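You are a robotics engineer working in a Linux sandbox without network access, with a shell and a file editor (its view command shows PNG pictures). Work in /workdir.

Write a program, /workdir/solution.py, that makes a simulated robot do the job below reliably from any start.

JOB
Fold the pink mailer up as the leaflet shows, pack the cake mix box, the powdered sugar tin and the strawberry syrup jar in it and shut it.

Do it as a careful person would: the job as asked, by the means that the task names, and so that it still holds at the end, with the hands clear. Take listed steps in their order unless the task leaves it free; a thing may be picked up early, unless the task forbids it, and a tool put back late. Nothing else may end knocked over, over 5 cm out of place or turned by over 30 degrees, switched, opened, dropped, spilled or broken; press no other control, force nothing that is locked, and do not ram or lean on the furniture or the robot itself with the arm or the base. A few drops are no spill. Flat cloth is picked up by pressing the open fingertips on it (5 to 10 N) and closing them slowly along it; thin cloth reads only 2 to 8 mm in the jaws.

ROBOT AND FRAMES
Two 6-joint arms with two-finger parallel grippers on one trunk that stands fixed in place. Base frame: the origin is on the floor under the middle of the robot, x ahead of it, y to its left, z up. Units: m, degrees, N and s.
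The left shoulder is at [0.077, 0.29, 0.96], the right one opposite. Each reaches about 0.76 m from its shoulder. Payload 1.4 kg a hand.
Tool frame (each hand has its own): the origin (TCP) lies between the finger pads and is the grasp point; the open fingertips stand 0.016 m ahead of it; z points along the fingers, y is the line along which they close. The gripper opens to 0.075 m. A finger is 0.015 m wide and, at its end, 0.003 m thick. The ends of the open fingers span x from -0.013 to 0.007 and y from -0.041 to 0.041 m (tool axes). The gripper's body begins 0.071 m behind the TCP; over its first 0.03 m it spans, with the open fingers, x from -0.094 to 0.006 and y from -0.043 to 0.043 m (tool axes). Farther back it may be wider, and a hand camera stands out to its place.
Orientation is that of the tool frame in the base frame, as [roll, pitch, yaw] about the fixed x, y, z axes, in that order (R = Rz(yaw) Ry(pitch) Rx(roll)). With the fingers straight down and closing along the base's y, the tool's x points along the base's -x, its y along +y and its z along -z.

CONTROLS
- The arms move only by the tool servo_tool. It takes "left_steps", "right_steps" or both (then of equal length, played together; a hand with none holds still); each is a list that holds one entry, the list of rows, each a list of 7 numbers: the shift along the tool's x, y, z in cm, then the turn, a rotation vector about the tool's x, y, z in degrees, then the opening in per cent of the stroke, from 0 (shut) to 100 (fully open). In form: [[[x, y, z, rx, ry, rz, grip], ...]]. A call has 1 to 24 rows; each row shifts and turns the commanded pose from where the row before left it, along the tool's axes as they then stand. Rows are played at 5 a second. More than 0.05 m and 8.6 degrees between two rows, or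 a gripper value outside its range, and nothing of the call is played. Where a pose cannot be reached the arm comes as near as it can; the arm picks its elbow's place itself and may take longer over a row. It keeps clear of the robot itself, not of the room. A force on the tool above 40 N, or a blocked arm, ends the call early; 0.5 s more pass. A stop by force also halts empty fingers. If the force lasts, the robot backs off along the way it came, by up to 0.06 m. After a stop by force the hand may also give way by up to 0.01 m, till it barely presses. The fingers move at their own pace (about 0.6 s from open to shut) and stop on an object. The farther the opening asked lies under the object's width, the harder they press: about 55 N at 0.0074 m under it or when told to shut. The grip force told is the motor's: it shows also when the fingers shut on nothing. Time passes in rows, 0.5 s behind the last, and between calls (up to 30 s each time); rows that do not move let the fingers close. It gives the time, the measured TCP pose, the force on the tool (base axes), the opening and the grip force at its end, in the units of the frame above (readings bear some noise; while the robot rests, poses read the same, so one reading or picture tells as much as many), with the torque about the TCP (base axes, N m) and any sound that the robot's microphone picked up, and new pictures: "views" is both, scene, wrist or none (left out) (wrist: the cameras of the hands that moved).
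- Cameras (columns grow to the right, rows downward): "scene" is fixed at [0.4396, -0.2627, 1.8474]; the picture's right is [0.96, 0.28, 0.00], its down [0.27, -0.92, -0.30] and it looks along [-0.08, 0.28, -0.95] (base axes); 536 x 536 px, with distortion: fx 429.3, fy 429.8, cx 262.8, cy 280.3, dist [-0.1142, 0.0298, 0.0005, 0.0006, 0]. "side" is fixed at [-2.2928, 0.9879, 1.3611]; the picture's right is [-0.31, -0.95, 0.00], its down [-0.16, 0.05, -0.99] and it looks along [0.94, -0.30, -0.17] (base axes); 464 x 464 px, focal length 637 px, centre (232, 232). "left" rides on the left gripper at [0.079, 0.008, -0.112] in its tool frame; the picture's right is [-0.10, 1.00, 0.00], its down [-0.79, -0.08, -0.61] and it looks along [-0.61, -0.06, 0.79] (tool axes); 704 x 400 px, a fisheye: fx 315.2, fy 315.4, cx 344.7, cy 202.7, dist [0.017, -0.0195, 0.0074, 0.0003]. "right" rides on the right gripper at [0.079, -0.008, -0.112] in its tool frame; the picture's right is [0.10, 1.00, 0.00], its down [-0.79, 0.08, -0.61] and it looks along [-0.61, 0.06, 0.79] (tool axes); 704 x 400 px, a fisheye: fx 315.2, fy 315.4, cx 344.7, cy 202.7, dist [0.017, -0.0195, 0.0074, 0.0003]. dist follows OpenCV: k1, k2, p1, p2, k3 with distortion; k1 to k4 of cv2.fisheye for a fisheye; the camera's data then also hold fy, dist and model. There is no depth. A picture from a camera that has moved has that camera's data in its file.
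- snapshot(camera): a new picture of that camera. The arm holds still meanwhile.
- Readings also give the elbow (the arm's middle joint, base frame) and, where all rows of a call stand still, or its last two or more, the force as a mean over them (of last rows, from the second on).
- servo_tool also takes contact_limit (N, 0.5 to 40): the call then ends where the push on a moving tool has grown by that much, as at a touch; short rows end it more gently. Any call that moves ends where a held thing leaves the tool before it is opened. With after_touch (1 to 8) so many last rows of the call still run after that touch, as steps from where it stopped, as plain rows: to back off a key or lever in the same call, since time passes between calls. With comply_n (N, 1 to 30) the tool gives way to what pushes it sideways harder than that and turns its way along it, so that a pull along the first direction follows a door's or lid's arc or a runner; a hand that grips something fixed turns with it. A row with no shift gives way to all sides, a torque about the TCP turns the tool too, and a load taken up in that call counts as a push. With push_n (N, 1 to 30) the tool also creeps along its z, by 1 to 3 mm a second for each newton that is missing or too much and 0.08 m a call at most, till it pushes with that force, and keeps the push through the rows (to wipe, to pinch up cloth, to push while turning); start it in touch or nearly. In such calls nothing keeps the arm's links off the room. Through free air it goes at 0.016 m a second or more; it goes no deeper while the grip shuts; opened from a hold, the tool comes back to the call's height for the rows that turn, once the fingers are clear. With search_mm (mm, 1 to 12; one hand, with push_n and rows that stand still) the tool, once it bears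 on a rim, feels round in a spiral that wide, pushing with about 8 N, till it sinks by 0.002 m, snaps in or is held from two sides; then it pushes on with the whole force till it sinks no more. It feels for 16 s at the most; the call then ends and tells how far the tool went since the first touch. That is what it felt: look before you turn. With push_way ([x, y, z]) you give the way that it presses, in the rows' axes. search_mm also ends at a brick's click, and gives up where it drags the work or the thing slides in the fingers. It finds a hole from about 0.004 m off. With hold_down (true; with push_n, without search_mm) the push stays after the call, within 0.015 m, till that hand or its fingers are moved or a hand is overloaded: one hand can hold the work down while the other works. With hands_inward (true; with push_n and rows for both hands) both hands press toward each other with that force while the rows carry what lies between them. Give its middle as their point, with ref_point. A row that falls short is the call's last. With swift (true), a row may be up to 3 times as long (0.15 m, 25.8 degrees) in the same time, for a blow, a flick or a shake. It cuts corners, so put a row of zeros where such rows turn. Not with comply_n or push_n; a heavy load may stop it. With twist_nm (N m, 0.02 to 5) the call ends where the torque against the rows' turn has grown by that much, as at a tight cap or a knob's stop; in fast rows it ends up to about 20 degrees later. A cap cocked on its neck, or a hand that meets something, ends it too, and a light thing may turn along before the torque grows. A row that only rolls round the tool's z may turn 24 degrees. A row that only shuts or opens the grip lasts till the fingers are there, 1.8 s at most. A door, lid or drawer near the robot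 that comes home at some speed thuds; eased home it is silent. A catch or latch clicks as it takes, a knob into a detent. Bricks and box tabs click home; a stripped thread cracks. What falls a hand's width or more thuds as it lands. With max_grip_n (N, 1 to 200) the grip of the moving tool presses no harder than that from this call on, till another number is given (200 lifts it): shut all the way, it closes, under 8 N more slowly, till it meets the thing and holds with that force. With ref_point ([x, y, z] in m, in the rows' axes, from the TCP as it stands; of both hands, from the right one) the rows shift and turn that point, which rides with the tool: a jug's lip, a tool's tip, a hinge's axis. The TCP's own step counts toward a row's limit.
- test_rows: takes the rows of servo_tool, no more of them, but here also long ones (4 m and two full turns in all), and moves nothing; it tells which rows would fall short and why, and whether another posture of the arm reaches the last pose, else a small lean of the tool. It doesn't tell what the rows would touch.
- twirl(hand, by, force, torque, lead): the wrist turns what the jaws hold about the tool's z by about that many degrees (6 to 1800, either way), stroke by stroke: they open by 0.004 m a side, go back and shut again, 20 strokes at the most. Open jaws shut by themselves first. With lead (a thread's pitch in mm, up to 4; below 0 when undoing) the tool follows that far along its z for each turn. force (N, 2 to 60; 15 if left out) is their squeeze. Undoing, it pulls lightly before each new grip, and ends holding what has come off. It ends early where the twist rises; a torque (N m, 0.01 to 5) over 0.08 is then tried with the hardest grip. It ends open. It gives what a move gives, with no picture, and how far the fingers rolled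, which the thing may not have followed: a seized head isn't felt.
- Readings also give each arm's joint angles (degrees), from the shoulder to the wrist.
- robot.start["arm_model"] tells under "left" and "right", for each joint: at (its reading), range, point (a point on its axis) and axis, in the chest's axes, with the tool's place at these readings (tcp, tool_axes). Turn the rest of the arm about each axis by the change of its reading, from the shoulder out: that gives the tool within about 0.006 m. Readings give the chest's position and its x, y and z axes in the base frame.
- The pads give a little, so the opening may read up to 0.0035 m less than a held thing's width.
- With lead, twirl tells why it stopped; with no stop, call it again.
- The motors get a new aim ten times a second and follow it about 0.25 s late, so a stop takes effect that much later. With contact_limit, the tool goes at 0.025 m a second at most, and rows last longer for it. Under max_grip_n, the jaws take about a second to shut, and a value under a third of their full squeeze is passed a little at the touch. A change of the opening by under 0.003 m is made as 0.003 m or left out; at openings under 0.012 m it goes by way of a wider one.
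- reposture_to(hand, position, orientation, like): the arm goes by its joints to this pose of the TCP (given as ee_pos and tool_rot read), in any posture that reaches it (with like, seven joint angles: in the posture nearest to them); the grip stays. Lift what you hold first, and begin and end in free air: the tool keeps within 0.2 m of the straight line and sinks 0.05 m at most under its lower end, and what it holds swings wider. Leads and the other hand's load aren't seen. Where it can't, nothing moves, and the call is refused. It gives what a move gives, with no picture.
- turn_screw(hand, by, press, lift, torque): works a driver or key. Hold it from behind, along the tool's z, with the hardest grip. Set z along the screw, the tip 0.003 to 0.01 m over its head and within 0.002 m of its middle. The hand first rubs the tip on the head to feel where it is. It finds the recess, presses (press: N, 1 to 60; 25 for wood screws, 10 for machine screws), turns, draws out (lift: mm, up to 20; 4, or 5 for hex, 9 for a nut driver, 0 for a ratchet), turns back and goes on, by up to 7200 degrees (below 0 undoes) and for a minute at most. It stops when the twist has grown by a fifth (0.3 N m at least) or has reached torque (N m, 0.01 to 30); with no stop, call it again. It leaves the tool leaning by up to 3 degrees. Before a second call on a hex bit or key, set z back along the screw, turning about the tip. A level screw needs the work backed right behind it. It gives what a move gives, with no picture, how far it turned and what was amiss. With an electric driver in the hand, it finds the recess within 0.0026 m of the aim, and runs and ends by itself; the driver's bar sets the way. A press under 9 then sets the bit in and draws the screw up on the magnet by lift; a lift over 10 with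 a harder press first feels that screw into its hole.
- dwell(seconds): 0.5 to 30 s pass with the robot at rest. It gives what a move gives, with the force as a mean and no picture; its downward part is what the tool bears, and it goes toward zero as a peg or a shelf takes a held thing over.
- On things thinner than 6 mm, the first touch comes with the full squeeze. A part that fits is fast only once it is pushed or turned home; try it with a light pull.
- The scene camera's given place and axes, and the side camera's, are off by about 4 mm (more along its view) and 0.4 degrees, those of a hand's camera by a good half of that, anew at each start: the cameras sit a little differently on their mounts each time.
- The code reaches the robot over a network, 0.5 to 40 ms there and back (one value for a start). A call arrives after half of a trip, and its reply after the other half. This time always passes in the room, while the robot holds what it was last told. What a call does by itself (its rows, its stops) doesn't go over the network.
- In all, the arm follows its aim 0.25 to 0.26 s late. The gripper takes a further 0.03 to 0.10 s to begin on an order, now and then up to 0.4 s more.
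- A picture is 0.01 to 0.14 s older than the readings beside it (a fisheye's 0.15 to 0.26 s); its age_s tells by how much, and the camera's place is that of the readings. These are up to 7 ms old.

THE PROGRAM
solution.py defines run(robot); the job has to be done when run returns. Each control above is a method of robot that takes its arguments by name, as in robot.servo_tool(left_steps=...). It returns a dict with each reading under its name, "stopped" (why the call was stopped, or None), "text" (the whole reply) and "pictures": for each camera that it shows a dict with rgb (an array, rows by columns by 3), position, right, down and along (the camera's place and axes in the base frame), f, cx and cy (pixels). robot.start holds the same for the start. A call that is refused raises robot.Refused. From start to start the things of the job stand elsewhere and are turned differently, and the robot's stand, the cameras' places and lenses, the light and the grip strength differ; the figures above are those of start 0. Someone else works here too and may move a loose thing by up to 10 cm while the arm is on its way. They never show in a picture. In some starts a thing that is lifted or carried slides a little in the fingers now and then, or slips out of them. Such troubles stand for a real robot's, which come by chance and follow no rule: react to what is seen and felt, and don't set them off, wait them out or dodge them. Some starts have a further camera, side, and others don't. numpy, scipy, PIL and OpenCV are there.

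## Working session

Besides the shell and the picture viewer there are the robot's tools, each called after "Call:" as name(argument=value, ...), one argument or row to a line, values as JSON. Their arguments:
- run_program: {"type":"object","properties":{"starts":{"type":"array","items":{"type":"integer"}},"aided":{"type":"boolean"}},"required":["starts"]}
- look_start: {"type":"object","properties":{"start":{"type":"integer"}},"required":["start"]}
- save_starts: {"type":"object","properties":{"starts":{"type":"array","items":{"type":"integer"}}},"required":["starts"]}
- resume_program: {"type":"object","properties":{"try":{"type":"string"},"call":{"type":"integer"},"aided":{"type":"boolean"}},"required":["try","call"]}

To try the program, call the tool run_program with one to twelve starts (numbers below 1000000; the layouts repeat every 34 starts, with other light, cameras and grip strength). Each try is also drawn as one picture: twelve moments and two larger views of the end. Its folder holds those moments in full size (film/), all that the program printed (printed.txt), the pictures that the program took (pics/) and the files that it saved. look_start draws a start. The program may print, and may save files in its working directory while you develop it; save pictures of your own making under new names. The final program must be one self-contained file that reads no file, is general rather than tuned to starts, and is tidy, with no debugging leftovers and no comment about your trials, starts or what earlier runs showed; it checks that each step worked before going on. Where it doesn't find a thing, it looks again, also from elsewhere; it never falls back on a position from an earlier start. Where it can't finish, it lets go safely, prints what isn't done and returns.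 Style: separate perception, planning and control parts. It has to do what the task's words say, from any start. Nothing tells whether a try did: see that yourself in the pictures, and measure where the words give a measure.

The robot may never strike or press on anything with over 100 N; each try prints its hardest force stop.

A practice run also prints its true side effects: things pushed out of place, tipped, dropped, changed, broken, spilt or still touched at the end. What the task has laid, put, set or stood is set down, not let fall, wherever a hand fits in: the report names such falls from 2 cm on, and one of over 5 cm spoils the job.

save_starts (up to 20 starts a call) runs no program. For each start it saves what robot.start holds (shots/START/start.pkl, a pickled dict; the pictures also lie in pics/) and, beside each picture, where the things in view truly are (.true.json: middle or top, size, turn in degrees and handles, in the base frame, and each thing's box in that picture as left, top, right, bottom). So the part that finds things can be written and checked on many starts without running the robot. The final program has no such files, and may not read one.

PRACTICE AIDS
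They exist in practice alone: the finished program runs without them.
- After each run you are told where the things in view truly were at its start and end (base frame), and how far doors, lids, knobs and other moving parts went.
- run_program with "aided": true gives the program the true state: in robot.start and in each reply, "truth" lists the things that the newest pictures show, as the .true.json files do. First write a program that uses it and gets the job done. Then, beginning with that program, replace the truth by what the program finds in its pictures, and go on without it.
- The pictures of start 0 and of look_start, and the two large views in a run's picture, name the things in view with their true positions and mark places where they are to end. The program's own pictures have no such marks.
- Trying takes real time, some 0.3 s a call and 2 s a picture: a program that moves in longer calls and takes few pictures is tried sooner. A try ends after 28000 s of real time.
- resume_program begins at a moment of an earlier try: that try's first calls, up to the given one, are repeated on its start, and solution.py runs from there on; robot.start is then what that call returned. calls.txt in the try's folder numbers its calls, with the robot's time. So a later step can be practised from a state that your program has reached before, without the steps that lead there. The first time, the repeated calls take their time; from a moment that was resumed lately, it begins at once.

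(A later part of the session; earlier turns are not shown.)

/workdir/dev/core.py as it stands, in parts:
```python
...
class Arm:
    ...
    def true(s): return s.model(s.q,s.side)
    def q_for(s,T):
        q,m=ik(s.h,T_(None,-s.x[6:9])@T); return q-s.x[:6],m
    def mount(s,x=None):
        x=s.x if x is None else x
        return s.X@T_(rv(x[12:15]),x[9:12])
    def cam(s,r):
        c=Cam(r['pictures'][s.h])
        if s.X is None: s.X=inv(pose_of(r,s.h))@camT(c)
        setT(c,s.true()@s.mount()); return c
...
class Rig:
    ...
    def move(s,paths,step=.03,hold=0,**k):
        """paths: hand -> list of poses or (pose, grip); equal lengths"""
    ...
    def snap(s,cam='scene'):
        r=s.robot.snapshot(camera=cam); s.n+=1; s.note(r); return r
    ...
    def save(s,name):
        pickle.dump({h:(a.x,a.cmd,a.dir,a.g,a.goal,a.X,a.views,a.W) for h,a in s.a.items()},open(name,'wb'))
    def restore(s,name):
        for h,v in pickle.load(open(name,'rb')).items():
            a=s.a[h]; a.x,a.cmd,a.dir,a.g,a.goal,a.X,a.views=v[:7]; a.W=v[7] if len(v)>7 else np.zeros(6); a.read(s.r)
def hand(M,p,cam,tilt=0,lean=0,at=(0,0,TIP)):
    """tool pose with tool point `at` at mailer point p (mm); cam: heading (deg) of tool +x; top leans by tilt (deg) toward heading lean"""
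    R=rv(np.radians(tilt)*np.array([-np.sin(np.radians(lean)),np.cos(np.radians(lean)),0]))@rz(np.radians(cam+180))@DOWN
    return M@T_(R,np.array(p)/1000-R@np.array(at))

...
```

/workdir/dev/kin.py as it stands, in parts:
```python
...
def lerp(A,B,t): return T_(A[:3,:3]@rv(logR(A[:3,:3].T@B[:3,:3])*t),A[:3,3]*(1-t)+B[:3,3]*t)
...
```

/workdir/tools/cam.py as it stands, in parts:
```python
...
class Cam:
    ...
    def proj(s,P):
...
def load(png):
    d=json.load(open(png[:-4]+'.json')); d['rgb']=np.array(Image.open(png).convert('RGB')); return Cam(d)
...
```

View /workdir/v/m.png

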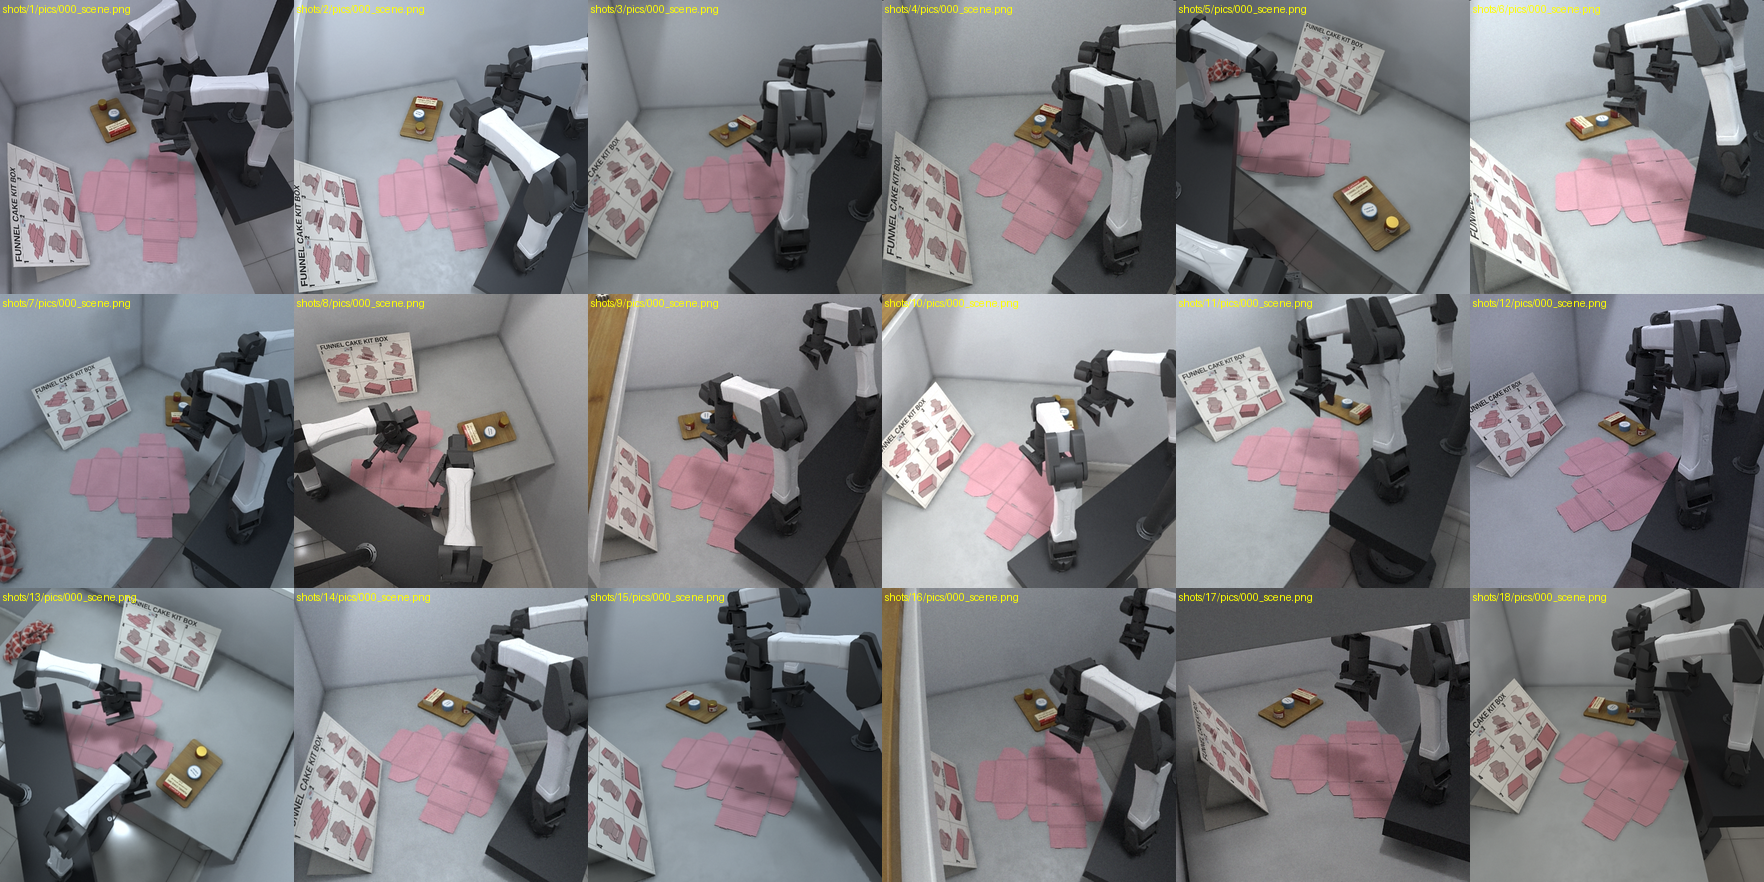

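```bash
cd /workdir; pip list 2>/dev/null | tr -s ' ' | tr '\n' ';'; which gcc g++ cc; cat > tools/topall.py <<'E'
import sys; sys.path[:0]=['tools','dev']
from cam import *
ims=[]
S=[int(a) for a in sys.argv[1:]]
for s in S:
    c=load(glob.glob(f'shots/{s}/pics/*scene.png')[0])
    X,Y=np.meshgrid(np.linspace(1.05,-.05,275),np.linspace(.75,-.65,350),indexing='ij')
    u=c.proj(np.stack([X,Y,X*0+.74],-1)).astype(np.float32)
    im=cv2.remap(c.rgb,u[...,0],u[...,1],cv2.INTER_LINEAR)
    im=np.clip(im*(170/np.percentile(im[im.sum(2)>0],70)),0,255).astype(np.uint8)
    px=lambda x,y:(int((.75-y)*250),int((1.05-x)*250))
    for y in(.3,-.3): cv2.circle(im,px(.06,y),4,(255,0,0),-1); cv2.circle(im,px(.06,y),137,(0,160,0),1)
    cv2.drawMarker(im,px(.37,0),(0,0,255),0,8)
    cv2.putText(im,str(s),(3,14),0,.5,(255,255,0),1); ims.append(im)
while len(ims)%5: ims.append(ims[0]*0)
Image.fromarray(np.vstack([np.hstack(ims[i:i+5]) for i in range(0,len(ims),5)])).save('v/m.png')
E
python3 tools/topall.py 0 1 3 5 7 12 13 15 18 19 20 21 23 24 25 26 27 29 31 9; ls runs/014_start29/film; python3 -c "
import json
for t in json.load(open('shots/0/pics/000_scene.true.json'))['things']: print(t['name'], {k:v for k,v in t.items() if k not in('name','box')} if 'mailer ' not in t['name'] else '')"
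```

```text
00_56s.png
01_74s.png
02_84s.png
03_96s.png
04_101s.png
05_109s.png
06_137s.png
07_146s.png
08_153s.png
09_167s.png
10_176s.png
11_205s.png
pink mailer {'centre': [0.259, 0.184, 0.741], 'size': [0.216, 0.133, 0.003], 'yaw': -20.0, 'tilt': 0, 'foot_top_z': [0.74, 0.743]}
cake mix box {'centre': [0.602, -0.23, 0.766], 'size': [0.105, 0.054, 0.028], 'yaw': -155.0, 'tilt': 0, 'foot_top_z': [0.752, 0.78]}
pink mailer inside 
powdered sugar tin {'centre': [0.583, -0.141, 0.766], 'size': [0.055, 0.055, 0.028], 'yaw': -170.0, 'tilt': 0, 'foot_top_z': [0.752, 0.78]}
strawberry syrup jar {'centre': [0.524, -0.075, 0.773], 'size': [0.045, 0.045, 0.043], 'yaw': -158.0, 'tilt': 0, 'foot_top_z': [0.752, 0.795]}
pink mailer right outer wall 
pink mailer front wall 
pink mailer right front ear 
pink mailer right wall top 
pink mailer back wall 
pink mailer right back ear 
pink mailer right inner wall 
pink mailer left outer wall 
pink mailer left front ear 
pink mailer left back ear 
pink mailer lid which: no gcc in (/usr/local/sbin:/usr/local/bin:/usr/sbin:/usr/bin:/sbin:/bin)
which: no g++ in (/usr/local/sbin:/usr/local/bin:/usr/sbin:/usr/bin:/sbin:/bin)
which: no cc in (/usr/local/sbin:/usr/local/bin:/usr/sbin:/usr/bin:/sbin:/bin)
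```

View /workdir/v/m.png

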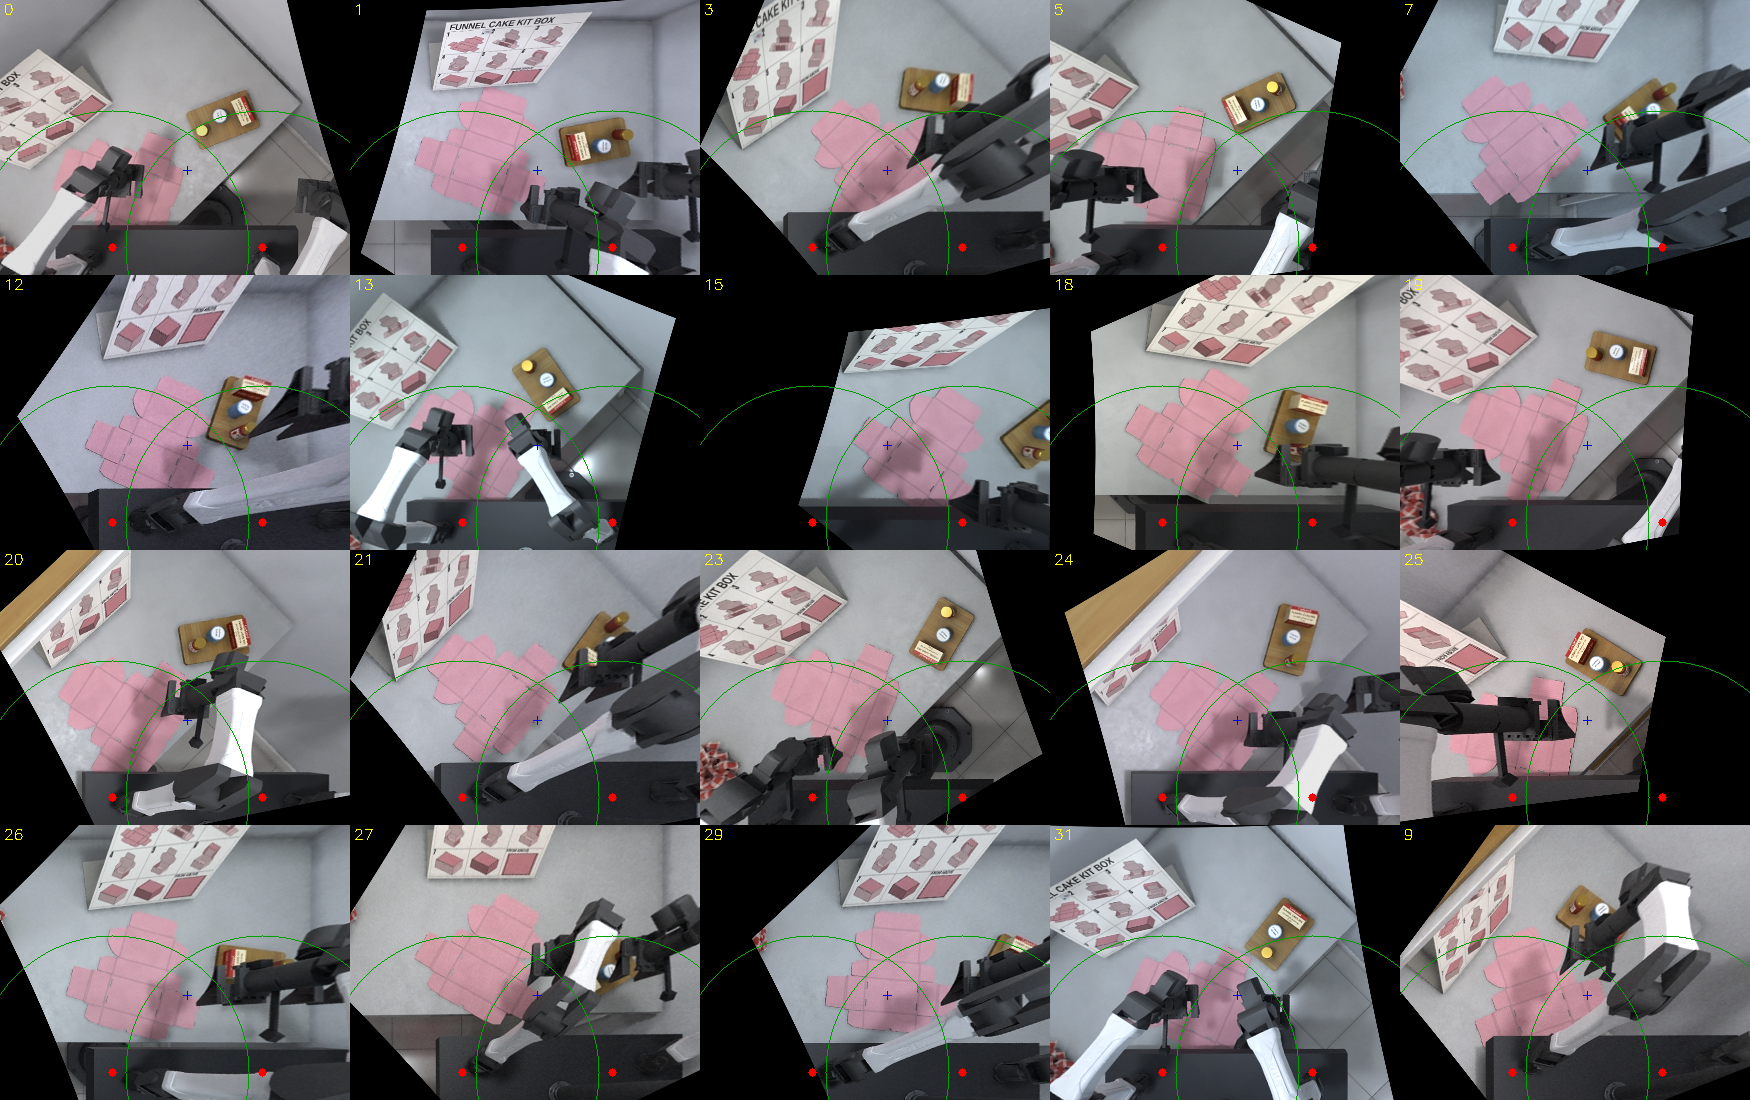

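```bash
cd /workdir; cat > solution.py <<'E'
import sys; sys.path.insert(0,'/workdir/dev')
from core import *
def run(robot):
    g=Rig(robot); g.restore('/workdir/dev/s29a.pkl'); L,R=g.a['left'],g.a['right']
    # left camera looks toward -y, level
    def look(p,al,up):
        al=np.array(al,float); al/=np.linalg.norm(al); r=np.cross(al,up); r/=np.linalg.norm(r); return T_(np.c_[r,np.cross(al,r),al],p)@inv(L.mount())
    TL=T_(rz(np.radians(90))@ry(np.radians(0))@DOWN,[.38,.17,.80])
    TL=T_(rz(np.radians(-90))@ry(np.radians(-90))@rz(np.radians(0))@DOWN,[.38,.1,.86])
    out=[]
    for pit in(-30,):
      TL=T_(rz(np.radians(90))@ry(np.radians(-pit))@DOWN,[.36,.13,.8])
    TL=T_(rz(np.radians(-90))@ry(np.radians(-40))@DOWN,[.36,.17,.80])
    print(L.q_for(TL))
    g.move({'left':(TL,100)},hold=2)
    for yaw,gr in [(0,100),(0,0),(45,100),(90,100),(90,0),(135,100)]:
        g.move({'right':(T_(rz(np.radians(yaw))@DOWN,[.36,-.05,.78]),gr)},hold=5)
        r=g.snap('left'); c=L.cam(r); out.append((c,R.true(),gr))
    pickle.dump(out,open('hand.pkl','wb'))
E
python3 - <<'E'
import sys,pickle; sys.path[:0]=['/workdir/dev','/workdir/tools']
from core import *
X=pickle.load(open('dev/s29a.pkl','rb'))['left'][5]
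for yaw in (-90,-70,-60,-45):
  for pit in (-40,-60,-90,-100):
    TL=T_(rz(np.radians(yaw))@ry(np.radians(pit))@DOWN,[.36,.17,.80]); print(yaw,pit,(TL@X)[:3,2].round(2),(TL@X)[:3,3]*100,round(ik('left',TL)[1],2))
E
cat runs/005_start29/calls.txt | head -12
```

```text
-90 -40 [-0.1 -1.  -0.2] [36.9 30.3 83.3] 0.73
-90 -60 [-0.1 -1.   0.1] [36.9 30.6 78.6] 0.49
-90 -90 [-0.1 -0.8  0.6] [36.9 28.1 72. ] -1.08
-90 -100 [-0.1 -0.7  0.7] [36.9 26.5 70.2] -2.24
-70 -40 [ 0.3 -0.9 -0.2] [32.3 29.8 83.3] 0.64
-70 -60 [ 0.3 -0.9  0.1] [32.2 30.1 78.6] 0.46
-70 -90 [ 0.2 -0.8  0.6] [33.  27.7 72. ] -0.61
-70 -100 [ 0.2 -0.7  0.7] [33.5 26.2 70.2] -1.34
-60 -40 [ 0.4 -0.9 -0.2] [30.1 28.9 83.3] 0.56
-60 -60 [ 0.4 -0.9  0.1] [29.9 29.2 78.6] 0.33
-60 -90 [ 0.3 -0.7  0.6] [31.2 27.  72. ] -0.76
-60 -100 [ 0.3 -0.6  0.7] [32.  25.7 70.2] -1.23
-45 -40 [ 0.7 -0.7 -0.2] [27.2 27.  83.3] 0.48
-45 -60 [ 0.7 -0.7  0.1] [27.  27.2 78.6] 0.21
-45 -90 [ 0.5 -0.6  0.6] [28.8 25.4 72. ] -0.98
-45 -100 [ 0.4 -0.5  0.7] [29.9 24.3 70.2] -1.28
1 3.8 s servo_tool
2 6.2 s servo_tool
3 9.3 s servo_tool
4 11.7 s servo_tool
5 15.4 s servo_tool
6 18.2 s servo_tool
7 22.6 s servo_tool
8 24.8 s servo_tool
9 25.9 s servo_tool
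10 27.1 s servo_tool
11 28.2 s servo_tool
12 29.4 s servo_tool
```

```bash
cd /workdir; cat > solution.py <<'E'
import sys; sys.path.insert(0,'/workdir/dev')
from core import *
def run(robot):
    g=Rig(robot); g.restore('/workdir/dev/s29a.pkl'); L,R=g.a['left'],g.a['right']
    out=[]
    TL=T_(rz(np.radians(-90))@ry(np.radians(-42))@DOWN,[.36,.14,.80])
    g.move({'left':(TL,100),'right':(T_(DOWN,[.36,-.1,.8]),100)},hold=2)
    for yaw,gr,y in [(0,100,-.02),(0,0,-.02),(45,100,-.02),(90,100,-.02),(90,0,-.02),(130,100,-.02)]:
        g.move({'right':(T_(rz(np.radians(yaw))@DOWN,[.36,y,.77]),gr)},hold=5)
        r=g.snap('left'); c=L.cam(r); out.append((c,R.true(),gr))
    pickle.dump(out,open('hand.pkl','wb'))
E
```

```text
(no output)
```

Call:
resume_program(
  try="005_start29",
  call=7,
  aided=true,
)

```text
start 29: the program ran to its end; ended at 43 s after 13 calls; force stops 0; side effects: none; picture: runs/015_start29/film.png
truly, at the start (base frame, m): pink mailer middle [0.373, -0.021, 0.741], turned -95.0 degrees; cake mix box middle [0.547, -0.507, 0.766], turned -116.0 degrees; pink mailer inside top [0.377, -0.021, 0.743], turned -95.0 degrees; powdered sugar tin middle [0.475, -0.45, 0.766], turned -131.0 degrees; strawberry syrup jar middle [0.388, -0.436, 0.773], turned -119.0 degrees; pink mailer front wall middle [0.271, -0.012, 0.741], turned to 0.0 degrees (shut 90.0, open 0.0); pink mailer right front ear middle [0.261, -0.147, 0.741], turned to -0.0 degrees (shut 90.0, open 0.0); pink mailer right outer wall middle [0.361, -0.166, 0.741], turned to 0.0 degrees (shut 90.0, open 0.0); pink mailer left front ear middle [0.283, 0.122, 0.741], turned to -0.0 degrees (shut 90.0, open 0.0); pink mailer right wall top middle [0.358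, -0.205, 0.741], turned to 0.0 degrees (shut 90.0, open 0.0); pink mailer left outer wall middle [0.385, 0.123, 0.741], turned to 0.0 degrees (shut 90.0, open 0.0); pink mailer back wall middle [0.476, -0.03, 0.741], turned to -0.0 degrees (shut 90.0, open 0.0); pink mailer right inner wall middle [0.355, -0.244, 0.741], turned to 0.0 degrees (shut 90.0, open 0.0); pink mailer right back ear middle [0.463, -0.164, 0.741], turned to 0.0 degrees (shut 90.0, open 0.0); pink mailer left wall top middle [0.389, 0.163, 0.741], turned to 0.0 degrees (shut 90.0, open 0.0); pink mailer left back ear middle [0.486, 0.105, 0.741], turned to 0.0 degrees (shut 90.0, open 0.0)
truly, at the end (base frame, m): pink mailer middle [0.373, -0.021, 0.741], turned -95.0 degrees; cake mix box middle [0.547, -0.507, 0.766], turned -116.0 degrees; pink mailer inside top [0.377, -0.021, 0.743], turned -95.0 degrees; powdered sugar tin middle [0.475, -0.45, 0.766], turned -131.0 degrees; strawberry syrup jar middle [0.388, -0.436, 0.773], turned -119.0 degrees; pink mailer left outer wall middle [0.385, 0.123, 0.741], turned to 0.0 degrees (shut 90.0, open 0.0); pink mailer left wall top middle [0.389, 0.163, 0.741], turned to 0.0 degrees (shut 90.0, open 0.0); pink mailer left inner wall middle [0.392, 0.202, 0.741], turned to 0.0 degrees (shut 90.0, open 0.0); pink mailer front wall middle [0.271, -0.012, 0.741], turned to 0.0 degrees (shut 90.0, open 0.0); pink mailer left front ear middle [0.283, 0.122, 0.741], turned to -0.0 degrees (shut 90.0, open 0.0); pink mailer back wall middle [0.476, -0.03, 0.741], turned to -0.0 degrees (shut 90.0, open 0.0); pink mailer right outer wall middle [0.361, -0.166, 0.741], turned to 0.0 degrees (shut 90.0, open 0.0); pink mailer left back ear middle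 [0.486, 0.105, 0.741], turned to 0.0 degrees (shut 90.0, open 0.0); pink mailer right front ear middle [0.261, -0.147, 0.741], turned to -0.0 degrees (shut 90.0, open 0.0); pink mailer right back ear middle [0.463, -0.164, 0.741], turned to 0.0 degrees (shut 90.0, open 0.0); pink mailer right wall top middle [0.358, -0.205, 0.741], turned to 0.0 degrees (shut 90.0, open 0.0)
truly, parts that move: pink mailer front wall turns from 90 (shut) to 0 (open) degrees: 0 at the start, 0 to 0 on the way, 0 at the end; pink mailer right front ear turns from 90 (shut) to 0 (open) degrees: -0 at the start, -0 to -0 on the way, -0 at the end; pink mailer right outer wall turns from 90 (shut) to 0 (open) degrees: 0 at the start, 0 to 0 on the way, 0 at the end; pink mailer left front ear turns from 90 (shut) to 0 (open) degrees: -0 at the start, -0 to -0 on the way, -0 at the end; pink mailer right wall top turns from 90 (shut) to 0 (open) degrees: 0 at the start, 0 to 0 on the way, 0 at the end; pink mailer left outer wall turns from 90 (shut) to 0 (open) degrees: 0 at the start, 0 to 0 on the way, 0 at the end; pink mailer back wall turns from 90 (shut) to 0 (open) degrees: -0 at the start, -0 to -0 on the way, -0 at the end; pink mailer right inner wall turns from 90 (shut) to 0 (open) degrees: 0 at the start, 0 to 0 on the way, 0 at the end
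```

```bash
cd /workdir; cat > /tmp/h.py <<'E'
import sys,pickle; sys.path[:0]=['/workdir/dev','/workdir/tools']
from core import *
o=pickle.load(open('runs/015_start29/hand.pkl','rb'))
ims=[]
# resample onto tool planes, 3 px/mm
for i,(ax,off) in [(0,('x',.04)),(1,('x',.003)),(3,('y',.003)),(4,('y',.003))]:
    c,T,g=o[i]
    A,Z=np.meshgrid(np.arange(-120,110,1/2.)/1000,np.arange(-190,30,1/2.)/1000)
    cp=ap(inv(T),c.p); print(cp*1000)
    P=np.stack([A,A*0+off*np.sign(cp[1]),Z],-1) if ax=='x' else np.stack([A*0+off,A,Z],-1)
    u=c.proj(ap(T,P)).astype(np.float32); im=cv2.remap(c.rgb,u[...,0],u[...,1],cv2.INTER_CUBIC)
    im=(255*(im/255.)**.55).astype(np.uint8)
    for a in range(-120,110,20):
        for z in range(-180,30,20): cv2.circle(im,((a+120)*2,(z+190)*2),1,(255,0,0) if a and z else (0,255,0),-1)
    ims.append(im)
Image.fromarray(np.hstack(ims)).save('v/m.png')
Image.fromarray(np.vstack([np.hstack([(255*(o[i][0].rgb[:330,130:560]/255.)**.55).astype(np.uint8) for i in r]) for r in([0,2,5],)])).resize((1935,495)).save('v/n.png')
E
python3 /tmp/h.py
```

```text
[-13.4 289.6 -57.6]
[-13.1 288.4 -55.7]
[-296.4   -6.8  -65.1]
[-296.2   -7.4  -65.6]
```

View /workdir/v/m.png

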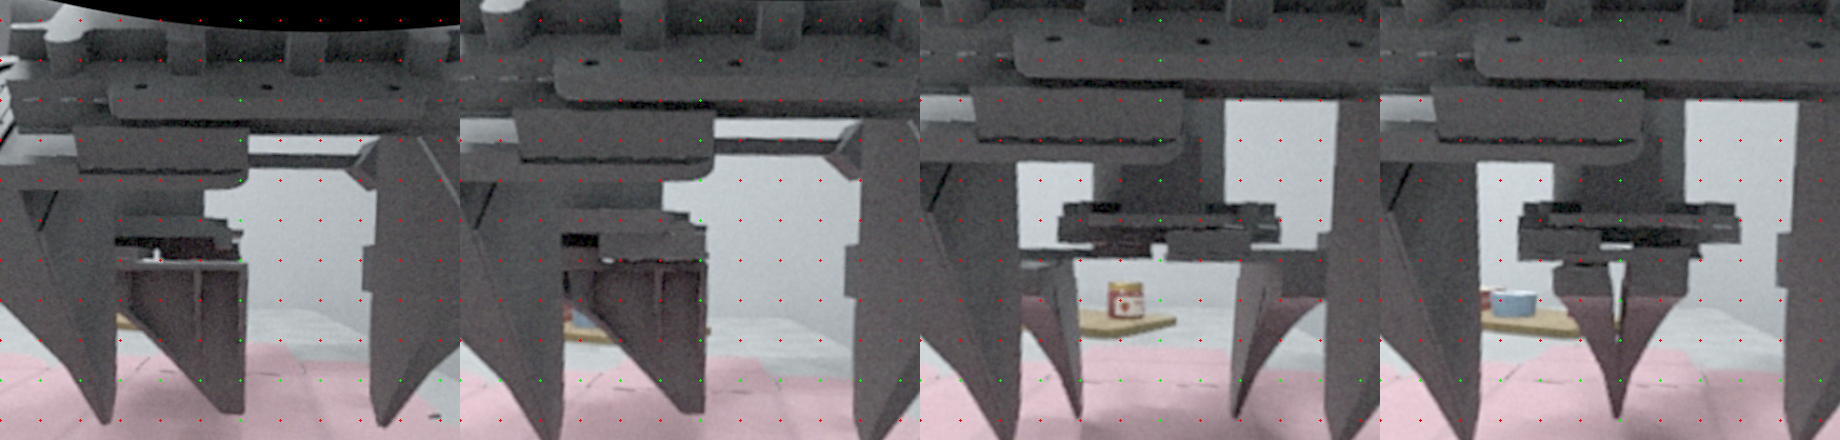

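View /workdir/v/n.png

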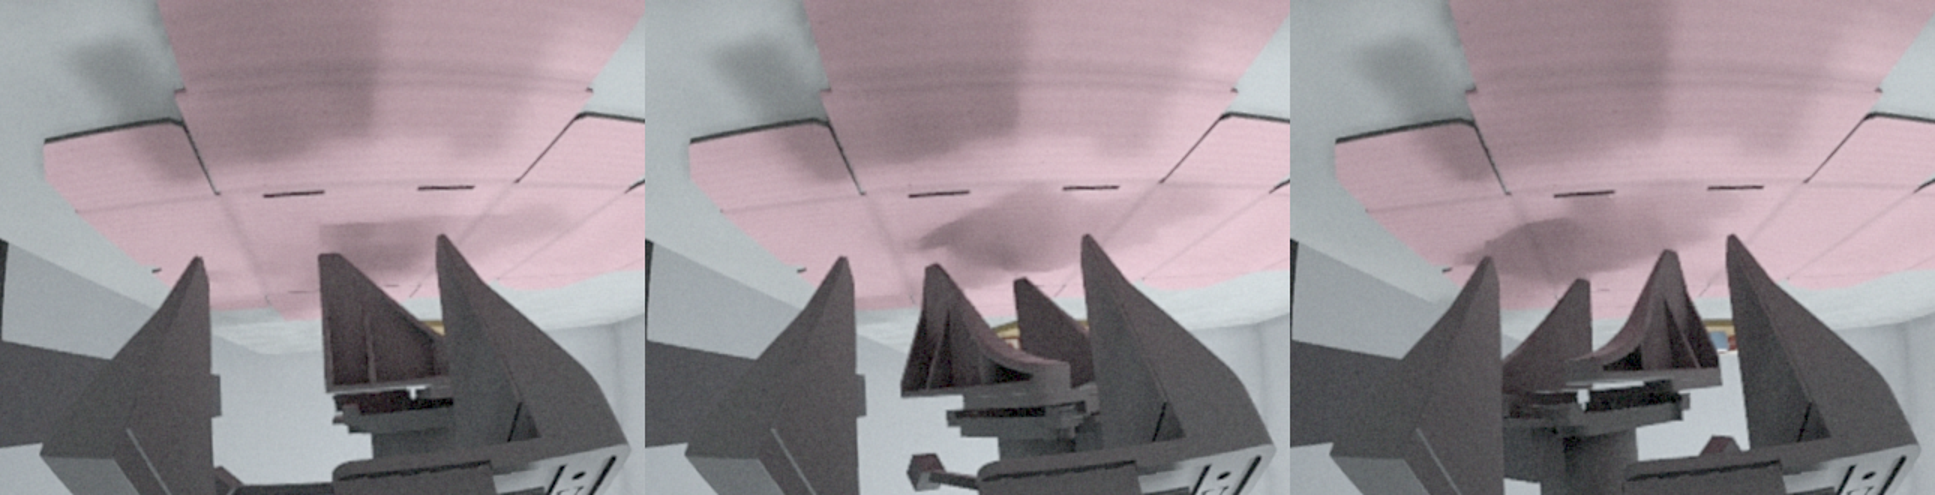

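```bash
cd /workdir
cat > solution.py <<'E'
import sys; sys.path.insert(0,'/workdir/dev')
from core import *
def run(robot):
    g=Rig(robot); L,R=g.a['left'],g.a['right']
    g.move({'left':(T_(DOWN,[.36,.15,.85]),0),'right':(T_(DOWN,[.36,-.15,.85]),0)},hold=2)
    t=time.time()
    for rows in ([[0,25,0,0,0,0,0]],[[0,5,0,0,0,0,0]]*6+[[0,-5,0,0,0,0,0]]*3,[[0,17,0,0,0,0,0]]+[[0,.3,0,0,0,0,0]]*20,[[25,0,0,0,0,0,0]]):
        r=robot.test_rows(right_steps=[rows]); print({k:v for k,v in r.items() if k not in('pictures',)},time.time()-t)
E
```

```text
(no output)
```

Call:
run_program(
  starts=[29],
  aided=true,
)

```text
start 29: the program ran to its end; ended at 5 s after 5 calls; force stops 0; side effects: none; picture: runs/016_start29/film.png
truly, at the start (base frame, m): pink mailer middle [0.373, -0.021, 0.741], turned -95.0 degrees; cake mix box middle [0.547, -0.507, 0.766], turned -116.0 degrees; pink mailer inside top [0.377, -0.021, 0.743], turned -95.0 degrees; powdered sugar tin middle [0.475, -0.45, 0.766], turned -131.0 degrees; strawberry syrup jar middle [0.388, -0.436, 0.773], turned -119.0 degrees; pink mailer front wall middle [0.271, -0.012, 0.741], turned to 0.0 degrees (shut 90.0, open 0.0); pink mailer right front ear middle [0.261, -0.147, 0.741], turned to -0.0 degrees (shut 90.0, open 0.0); pink mailer right outer wall middle [0.361, -0.166, 0.741], turned to 0.0 degrees (shut 90.0, open 0.0); pink mailer left front ear middle [0.283, 0.122, 0.741], turned to -0.0 degrees (shut 90.0, open 0.0); pink mailer right wall top middle [0.358, -0.205, 0.741], turned to 0.0 degrees (shut 90.0, open 0.0); pink mailer left outer wall middle [0.385, 0.123, 0.741], turned to 0.0 degrees (shut 90.0, open 0.0); pink mailer back wall middle [0.476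, -0.03, 0.741], turned to -0.0 degrees (shut 90.0, open 0.0); pink mailer right inner wall middle [0.355, -0.244, 0.741], turned to 0.0 degrees (shut 90.0, open 0.0); pink mailer right back ear middle [0.463, -0.164, 0.741], turned to 0.0 degrees (shut 90.0, open 0.0); pink mailer left wall top middle [0.389, 0.163, 0.741], turned to 0.0 degrees (shut 90.0, open 0.0); pink mailer left back ear middle [0.486, 0.105, 0.741], turned to 0.0 degrees (shut 90.0, open 0.0)
truly, at the end (base frame, m): pink mailer middle [0.373, -0.021, 0.741], turned -95.0 degrees; cake mix box middle [0.547, -0.507, 0.766], turned -116.0 degrees; pink mailer inside top [0.377, -0.021, 0.743], turned -95.0 degrees; powdered sugar tin middle [0.475, -0.45, 0.766], turned -131.0 degrees; strawberry syrup jar middle [0.388, -0.436, 0.773], turned -119.0 degrees; pink mailer right outer wall middle [0.361, -0.166, 0.741], turned to 0.0 degrees (shut 90.0, open 0.0); pink mailer left wall top middle [0.389, 0.163, 0.741], turned to 0.0 degrees (shut 90.0, open 0.0); pink mailer left outer wall middle [0.385, 0.123, 0.741], turned to 0.0 degrees (shut 90.0, open 0.0); pink mailer left inner wall middle [0.392, 0.202, 0.741], turned to 0.0 degrees (shut 90.0, open 0.0); pink mailer right wall top middle [0.358, -0.205, 0.741], turned to 0.0 degrees (shut 90.0, open 0.0); pink mailer left front ear middle [0.283, 0.122, 0.741], turned to -0.0 degrees (shut 90.0, open 0.0); pink mailer right front ear middle [0.261, -0.147, 0.741], turned to -0.0 degrees (shut 90.0, open 0.0); pink mailer right inner wall middle [0.355, -0.244, 0.741], turned to 0.0 degrees (shut 90.0, open 0.0); pink mailer right back ear middle [0.463, -0.164, 0.741], turned to 0.0 degrees (shut 90.0, open 0.0); pink mailer left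 back ear middle [0.486, 0.105, 0.741], turned to 0.0 degrees (shut 90.0, open 0.0); pink mailer front wall middle [0.271, -0.012, 0.741], turned to 0.0 degrees (shut 90.0, open 0.0)
truly, parts that move: pink mailer front wall turns from 90 (shut) to 0 (open) degrees: 0 at the start, 0 to 0 on the way, 0 at the end; pink mailer right front ear turns from 90 (shut) to 0 (open) degrees: -0 at the start, -0 to -0 on the way, -0 at the end; pink mailer right outer wall turns from 90 (shut) to 0 (open) degrees: 0 at the start, 0 to 0 on the way, 0 at the end; pink mailer left front ear turns from 90 (shut) to 0 (open) degrees: -0 at the start, -0 to -0 on the way, -0 at the end; pink mailer right wall top turns from 90 (shut) to 0 (open) degrees: 0 at the start, 0 to 0 on the way, 0 at the end; pink mailer left outer wall turns from 90 (shut) to 0 (open) degrees: 0 at the start, 0 to 0 on the way, 0 at the end; pink mailer back wall turns from 90 (shut) to 0 (open) degrees: -0 at the start, -0 to -0 on the way, -0 at the end; pink mailer right inner wall turns from 90 (shut) to 0 (open) degrees: 0 at the start, 0 to 0 on the way, 0 at the end
ot_top_z': [0.752, 0.78]}, {'name': 'strawberry syrup jar', 'centre': [0.388, -0.436, 0.773], 'size': [0.045, 0.045, 0.043], 'yaw': -119.0, 'tilt': 0, 'foot_top_z': [0.752, 0.795]}, {'name': 'pink mailer right outer wall', 'centre': [0.361, -0.166, 0.741], 'moves': 'turns', 'axis': [-1.0, 0.08, 0.0], 'pivot': [0.364, -0.129, 0.741], 'now': 0.0, 'shut_open': [90.0, 0.0]}, {'name': 'pink mailer left wall top', 'centre': [0.389, 0.163, 0.741], 'moves': 'turns', 'axis': [1.0, -0.08, 0.0], 'pivot': [0.388, 0.16, 0.741], 'now': 0.0, 'shut_open': [90.0, 0.0]}, {'name': 'pink mailer left outer wall', 'centre': [0.385, 0.123, 0.741], 'moves':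 'turns', 'axis': [1.0, -0.08, 0.0], 'pivot': [0.382, 0.087, 0.741], 'now': 0.0, 'shut_open': [90.0, 0.0]}, {'name': 'pink mailer left inner wall', 'centre': [0.392, 0.202, 0.741], 'handles': [[0.394, 0.23, 0.741]], 'moves': 'turns', 'axis': [1.0, -0.08, 0.0], 'pivot': [0.389, 0.166, 0.741], 'now': 0.0, 'shut_open': [90.0, 0.0]}, {'name': 'pink mailer right wall top', 'centre': [0.358, -0.205, 0.741], 'moves': 'turns', 'axis': [-1.0, 0.08, 0.0], 'pivot': [0.358, -0.202, 0.741], 'now': 0.0, 'shut_open': [90.0, 0.0]}, {'name': 'pink mailer left front ear', 'centre': [0.283, 0.122, 0.741], 'handles': [[0.289, 0.146, 0.741]], 'moves': 'turns', 'axis': [1.0, -0.08, 0.0], 'pivot': [0.279, 0.092, 0.741], 'now': -0.0, 'shut_open': [90.0, 0.0]}, {'name': 'pink mailer right front ear', 'centre': [0.261, -0.147, 0.741], 'handles': [[0.263, -0.172, 0.741]], 'moves': 'turns', 'axis': [-1.0, 0.08, 0.0], 'pivot': [0.261, -0.117, 0.741], 'now': -0.0, 'shut_open': [90.0, 0.0]}, {'name': 'pink mailer right inner wall', 'centre': [0.355, -0.244, 0.741], 'handles': [[0.352, -0.273, 0.741]], 'moves': 'turns', 'axis': [-1.0, 0.08, 0.0], 'pivot': [0.358, -0.208, 0.741], 'now': 0.0, 'shut_open': [90.0, 0.0]}, {'name': 'pink mailer right back ear', 'centre': [0.463, -0.164, 0.741], 'handles': [[0.457, -0.188, 0.741]], 'moves': 'turns', 'axis': [-1.0, 0.08, 0.0], 'pivot': [0.468, -0.134, 0.741], 'now': 0.0, 'shut_open': [90.0, 0.0]}, {'name': 'pink mailer left back ear', 'centre': [0.486, 0.105, 0.741], 'handles': [[0.484, 0.13, 0.741]], 'moves': 'turns', 'axis': [1.0, -0.08, 0.0], 'pivot': [0.485, 0.075, 0.741], 'now': 0.0, 'shut_open': [90.0, 0.0]}, {'name': 'pink mailer front wall', 'centre': [0.271, -0.012, 0.741], 'moves': 'turns', 'axis': [0.08, 1.0, 0.0], 'pivot': [0.307, -0.015, 0.741], 'now':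 0.0, 'shut_open': [90.0, 0.0]}]} 0.5309169292449951
```

```bash
cd /workdir; cut -c1-1500 runs/016_start29/printed.txt
```

```text
{'stopped': None, 'text': 'right hand would fall short: row 1 (row 1: the arm would meet the other arm; short by 0.089 m and 0.0 degrees; no clear posture reaches the last pose from here)', 'right hand would fall short': 'row 1 (row 1: the arm would meet the other arm; short by 0.089 m and 0.0 degrees; no clear posture reaches the last pose from here)', 'truth': [{'name': 'pink mailer', 'centre': [0.373, -0.021, 0.741], 'size': [0.216, 0.133, 0.003], 'yaw': -95.0, 'tilt': 0, 'foot_top_z': [0.74, 0.743]}, {'name': 'cake mix box', 'centre': [0.547, -0.507, 0.766], 'size': [0.105, 0.054, 0.028], 'yaw': -116.0, 'tilt': 0, 'foot_top_z': [0.752, 0.78]}, {'name': 'pink mailer inside', 'top': [0.377, -0.021, 0.743], 'size': [0.172, 0.106], 'yaw': -95.0}, {'name': 'powdered sugar tin', 'centre': [0.475, -0.45, 0.766], 'size': [0.055, 0.055, 0.028], 'yaw': -131.0, 'tilt': 0, 'foot_top_z': [0.752, 0.78]}, {'name': 'strawberry syrup jar', 'centre': [0.388, -0.436, 0.773], 'size': [0.045, 0.045, 0.043], 'yaw': -119.0, 'tilt': 0, 'foot_top_z': [0.752, 0.795]}, {'name': 'pink mailer right outer wall', 'centre': [0.361, -0.166, 0.741], 'moves': 'turns', 'axis': [-1.0, 0.08, 0.0], 'pivot': [0.364, -0.129, 0.741], 'now': 0.0, 'shut_open': [90.0, 0.0]}, {'name': 'pink mailer left wall top', 'centre': [0.389, 0.163, 0.741], 'moves': 'turns', 'axis': [1.0, -0.08, 0.0], 'pivot': [0.388, 0.16, 0.741], 'now': 0.0, 'shut_open': [90.0, 0.0]}, {'name': 'pink mailer left outer wall', 'centre': [0.385, 0
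{'stopped': None, 'text': 'right hand would fall short: row 4, 5, 6 (row 4: the arm would meet the other arm; short by 0.039 m and 0.0 degrees; another posture of the arm reaches the last pose)', 'right hand would fall short': 'row 4, 5, 6 (row 4: the arm would meet the other arm; short by 0.039 m and 0.0 degrees; another posture of the arm reaches the last pose)', 'truth': [{'name': 'pink mailer', 'centre': [0.373, -0.021, 0.741], 'size': [0.216, 0.133, 0.003], 'yaw': -95.0, 'tilt': 0, 'foot_top_z': [0.74, 0.743]}, {'name': 'cake mix box', 'centre': [0.547, -0.507, 0.766], 'size': [0.105, 0.054, 0.028], 'yaw': -116.0, 'tilt': 0, 'foot_top_z': [0.752, 0.78]}, {'name': 'pink mailer inside', 'top': [0.377, -0.021, 0.743], 'size': [0.172, 0.106], 'yaw': -95.0}, {'name': 'powdered sugar tin', 'centre': [0.475, -0.45, 0.766], 'size': [0.055, 0.055, 0.028], 'yaw': -131.0, 'tilt': 0, 'foot_top_z': [0.752, 0.78]}, {'name': 'strawberry syrup jar', 'centre': [0.388, -0.436, 0.773], 'size': [0.045, 0.045, 0.043], 'yaw': -119.0, 'tilt': 0, 'foot_top_z': [0.752, 0.795]}, {'name': 'pink mailer right outer wall', 'centre': [0.361, -0.166, 0.741], 'moves': 'turns', 'axis': [-1.0, 0.08, 0.0], 'pivot': [0.364, -0.129, 0.741], 'now': 0.0, 'shut_open': [90.0, 0.0]}, {'name': 'pink mailer left wall top', 'centre': [0.389, 0.163, 0.741], 'moves': 'turns', 'axis': [1.0, -0.08, 0.0], 'pivot': [0.388, 0.16, 0.741], 'now': 0.0, 'shut_open': [90.0, 0.0]}, {'name': 'pink mailer left outer wall', 'centre
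{'stopped': None, 'text': 'right hand would fall short: row 1, 2, 3, 4, 5, 6, 7, 8, 9, 10, 11, 12, 13, 14, 15, 16, 17, 18, 19, 20, 21 (row 1: the arm would meet the other arm; short by 0.009 m and 0.0 degrees; no clear posture reaches the last pose from here; it does with the tool turned by [21.0, 21.0, 0.0] degrees about the base axes)', 'right hand would fall short': 'row 1, 2, 3, 4, 5, 6, 7, 8, 9, 10, 11, 12, 13, 14, 15, 16, 17, 18, 19, 20, 21 (row 1: the arm would meet the other arm; short by 0.009 m and 0.0 degrees; no clear posture reaches the last pose from here; it does with the tool turned by [21.0, 21.0, 0.0] degrees about the base axes)', 'truth': [{'name': 'pink mailer', 'centre': [0.373, -0.021, 0.741], 'size': [0.216, 0.133, 0.003], 'yaw': -95.0, 'tilt': 0, 'foot_top_z': [0.74, 0.743]}, {'name': 'cake mix box', 'centre': [0.547, -0.507, 0.766], 'size': [0.105, 0.054, 0.028], 'yaw': -116.0, 'tilt': 0, 'foot_top_z': [0.752, 0.78]}, {'name': 'pink mailer inside', 'top': [0.377, -0.021, 0.743], 'size': [0.172, 0.106], 'yaw': -95.0}, {'name': 'powdered sugar tin', 'centre': [0.475, -0.45, 0.766], 'size': [0.055, 0.055, 0.028], 'yaw': -131.0, 'tilt': 0, 'foot_top_z': [0.752, 0.78]}, {'name': 'strawberry syrup jar', 'centre': [0.388, -0.436, 0.773], 'size': [0.045, 0.045, 0.043], 'yaw': -119.0, 'tilt': 0, 'foot_top_z': [0.752, 0.795]}, {'name': 'pink mailer right outer wall', 'centre': [0.361, -0.166, 0.741], 'moves': 'turns', 'axis': [-1.0, 0.08, 0.0], 'pivot': [0.364
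{'stopped': None, 'text': "right hand would fall short: row 1 (row 1: the arm would meet the robot's body; short by 0.065 m and 0.0 degrees; no clear posture reaches the last pose from here)", 'right hand would fall short': "row 1 (row 1: the arm would meet the robot's body; short by 0.065 m and 0.0 degrees; no clear posture reaches the last pose from here)", 'truth': [{'name': 'pink mailer', 'centre': [0.373, -0.021, 0.741], 'size': [0.216, 0.133, 0.003], 'yaw': -95.0, 'tilt': 0, 'foot_top_z': [0.74, 0.743]}, {'name': 'cake mix box', 'centre': [0.547, -0.507, 0.766], 'size': [0.105, 0.054, 0.028], 'yaw': -116.0, 'tilt': 0, 'foot_top_z': [0.752, 0.78]}, {'name': 'pink mailer inside', 'top': [0.377, -0.021, 0.743], 'size': [0.172, 0.106], 'yaw': -95.0}, {'name': 'powdered sugar tin', 'centre': [0.475, -0.45, 0.766], 'size': [0.055, 0.055, 0.028], 'yaw': -131.0, 'tilt': 0, 'foot_top_z': [0.752, 0.78]}, {'name': 'strawberry syrup jar', 'centre': [0.388, -0.436, 0.773], 'size': [0.045, 0.045, 0.043], 'yaw': -119.0, 'tilt': 0, 'foot_top_z': [0.752, 0.795]}, {'name': 'pink mailer right outer wall', 'centre': [0.361, -0.166, 0.741], 'moves': 'turns', 'axis': [-1.0, 0.08, 0.0], 'pivot': [0.364, -0.129, 0.741], 'now': 0.0, 'shut_open': [90.0, 0.0]}, {'name': 'pink mailer left wall top', 'centre': [0.389, 0.163, 0.741], 'moves': 'turns', 'axis': [1.0, -0.08, 0.0], 'pivot': [0.388, 0.16, 0.741], 'now': 0.0, 'shut_open': [90.0, 0.0]}, {'name': 'pink mailer left outer wall', 'centre': [0.
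```

```bash
cd /workdir; cat > solution.py <<'E'
import sys,re; sys.path.insert(0,'/workdir/dev')
from core import *
def run(robot):
    g=Rig(robot); L,R=g.a['left'],g.a['right']; rng=np.random.default_rng(0); out=[]
    def rot(h,tm):
        t=rng.uniform(0,tm); l=rng.uniform(0,2*np.pi)
        return rv(t*np.array([np.cos(l),np.sin(l),0]))@rz(rng.uniform(-2.6,2.6))@DOWN
    for gr in (0,100):
        g.move({'left':(T_(DOWN,[.36,.25,.85]),gr),'right':(T_(DOWN,[.36,-.25,.85]),gr)},hold=4); n=0
        while n<1100:
            body=n%4==0
            A=T_(rot('left',1.0),[rng.uniform(.3,.5),rng.uniform(-.02,.1),rng.uniform(.77,.85)]) if not body else T_(DOWN,[.3,.45,.85])
            a=rng.uniform(-1.1,1.1); d=np.array([np.sin(a),np.cos(a),rng.uniform(-.2,.2)])
            if body:
                e=np.array([0.08,rng.uniform(-.25,.1),rng.uniform(.76,.9)]); d=np.array([-1,rng.uniform(-.2,.2),0.]); B=T_(rot('right',1.1),e-d*.36)
            else:
                e=A[:3,3]+rng.normal(0,.02,3); B=T_(rot('right',1.0),e-d*.28)
            C=T_(B[:3,:3],e)
            if min(ik('left',A)[1],ik('right',B)[1],ik('right',lerp(B,C,.4))[1],ik('right',lerp(B,C,.6 if body else .9))[1])<.08: continue
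            n+=1
            r=robot.test_rows(left_steps=[[row(L.cmd,A,gr),[0]*6+[gr]]],right_steps=[[row(R.cmd,B,gr),row(B,C,gr)]])
            out.append((gr,A,B,C,r['text']))
    pickle.dump(out,open('col.pkl','wb'))
E
```

```text
(no output)
```

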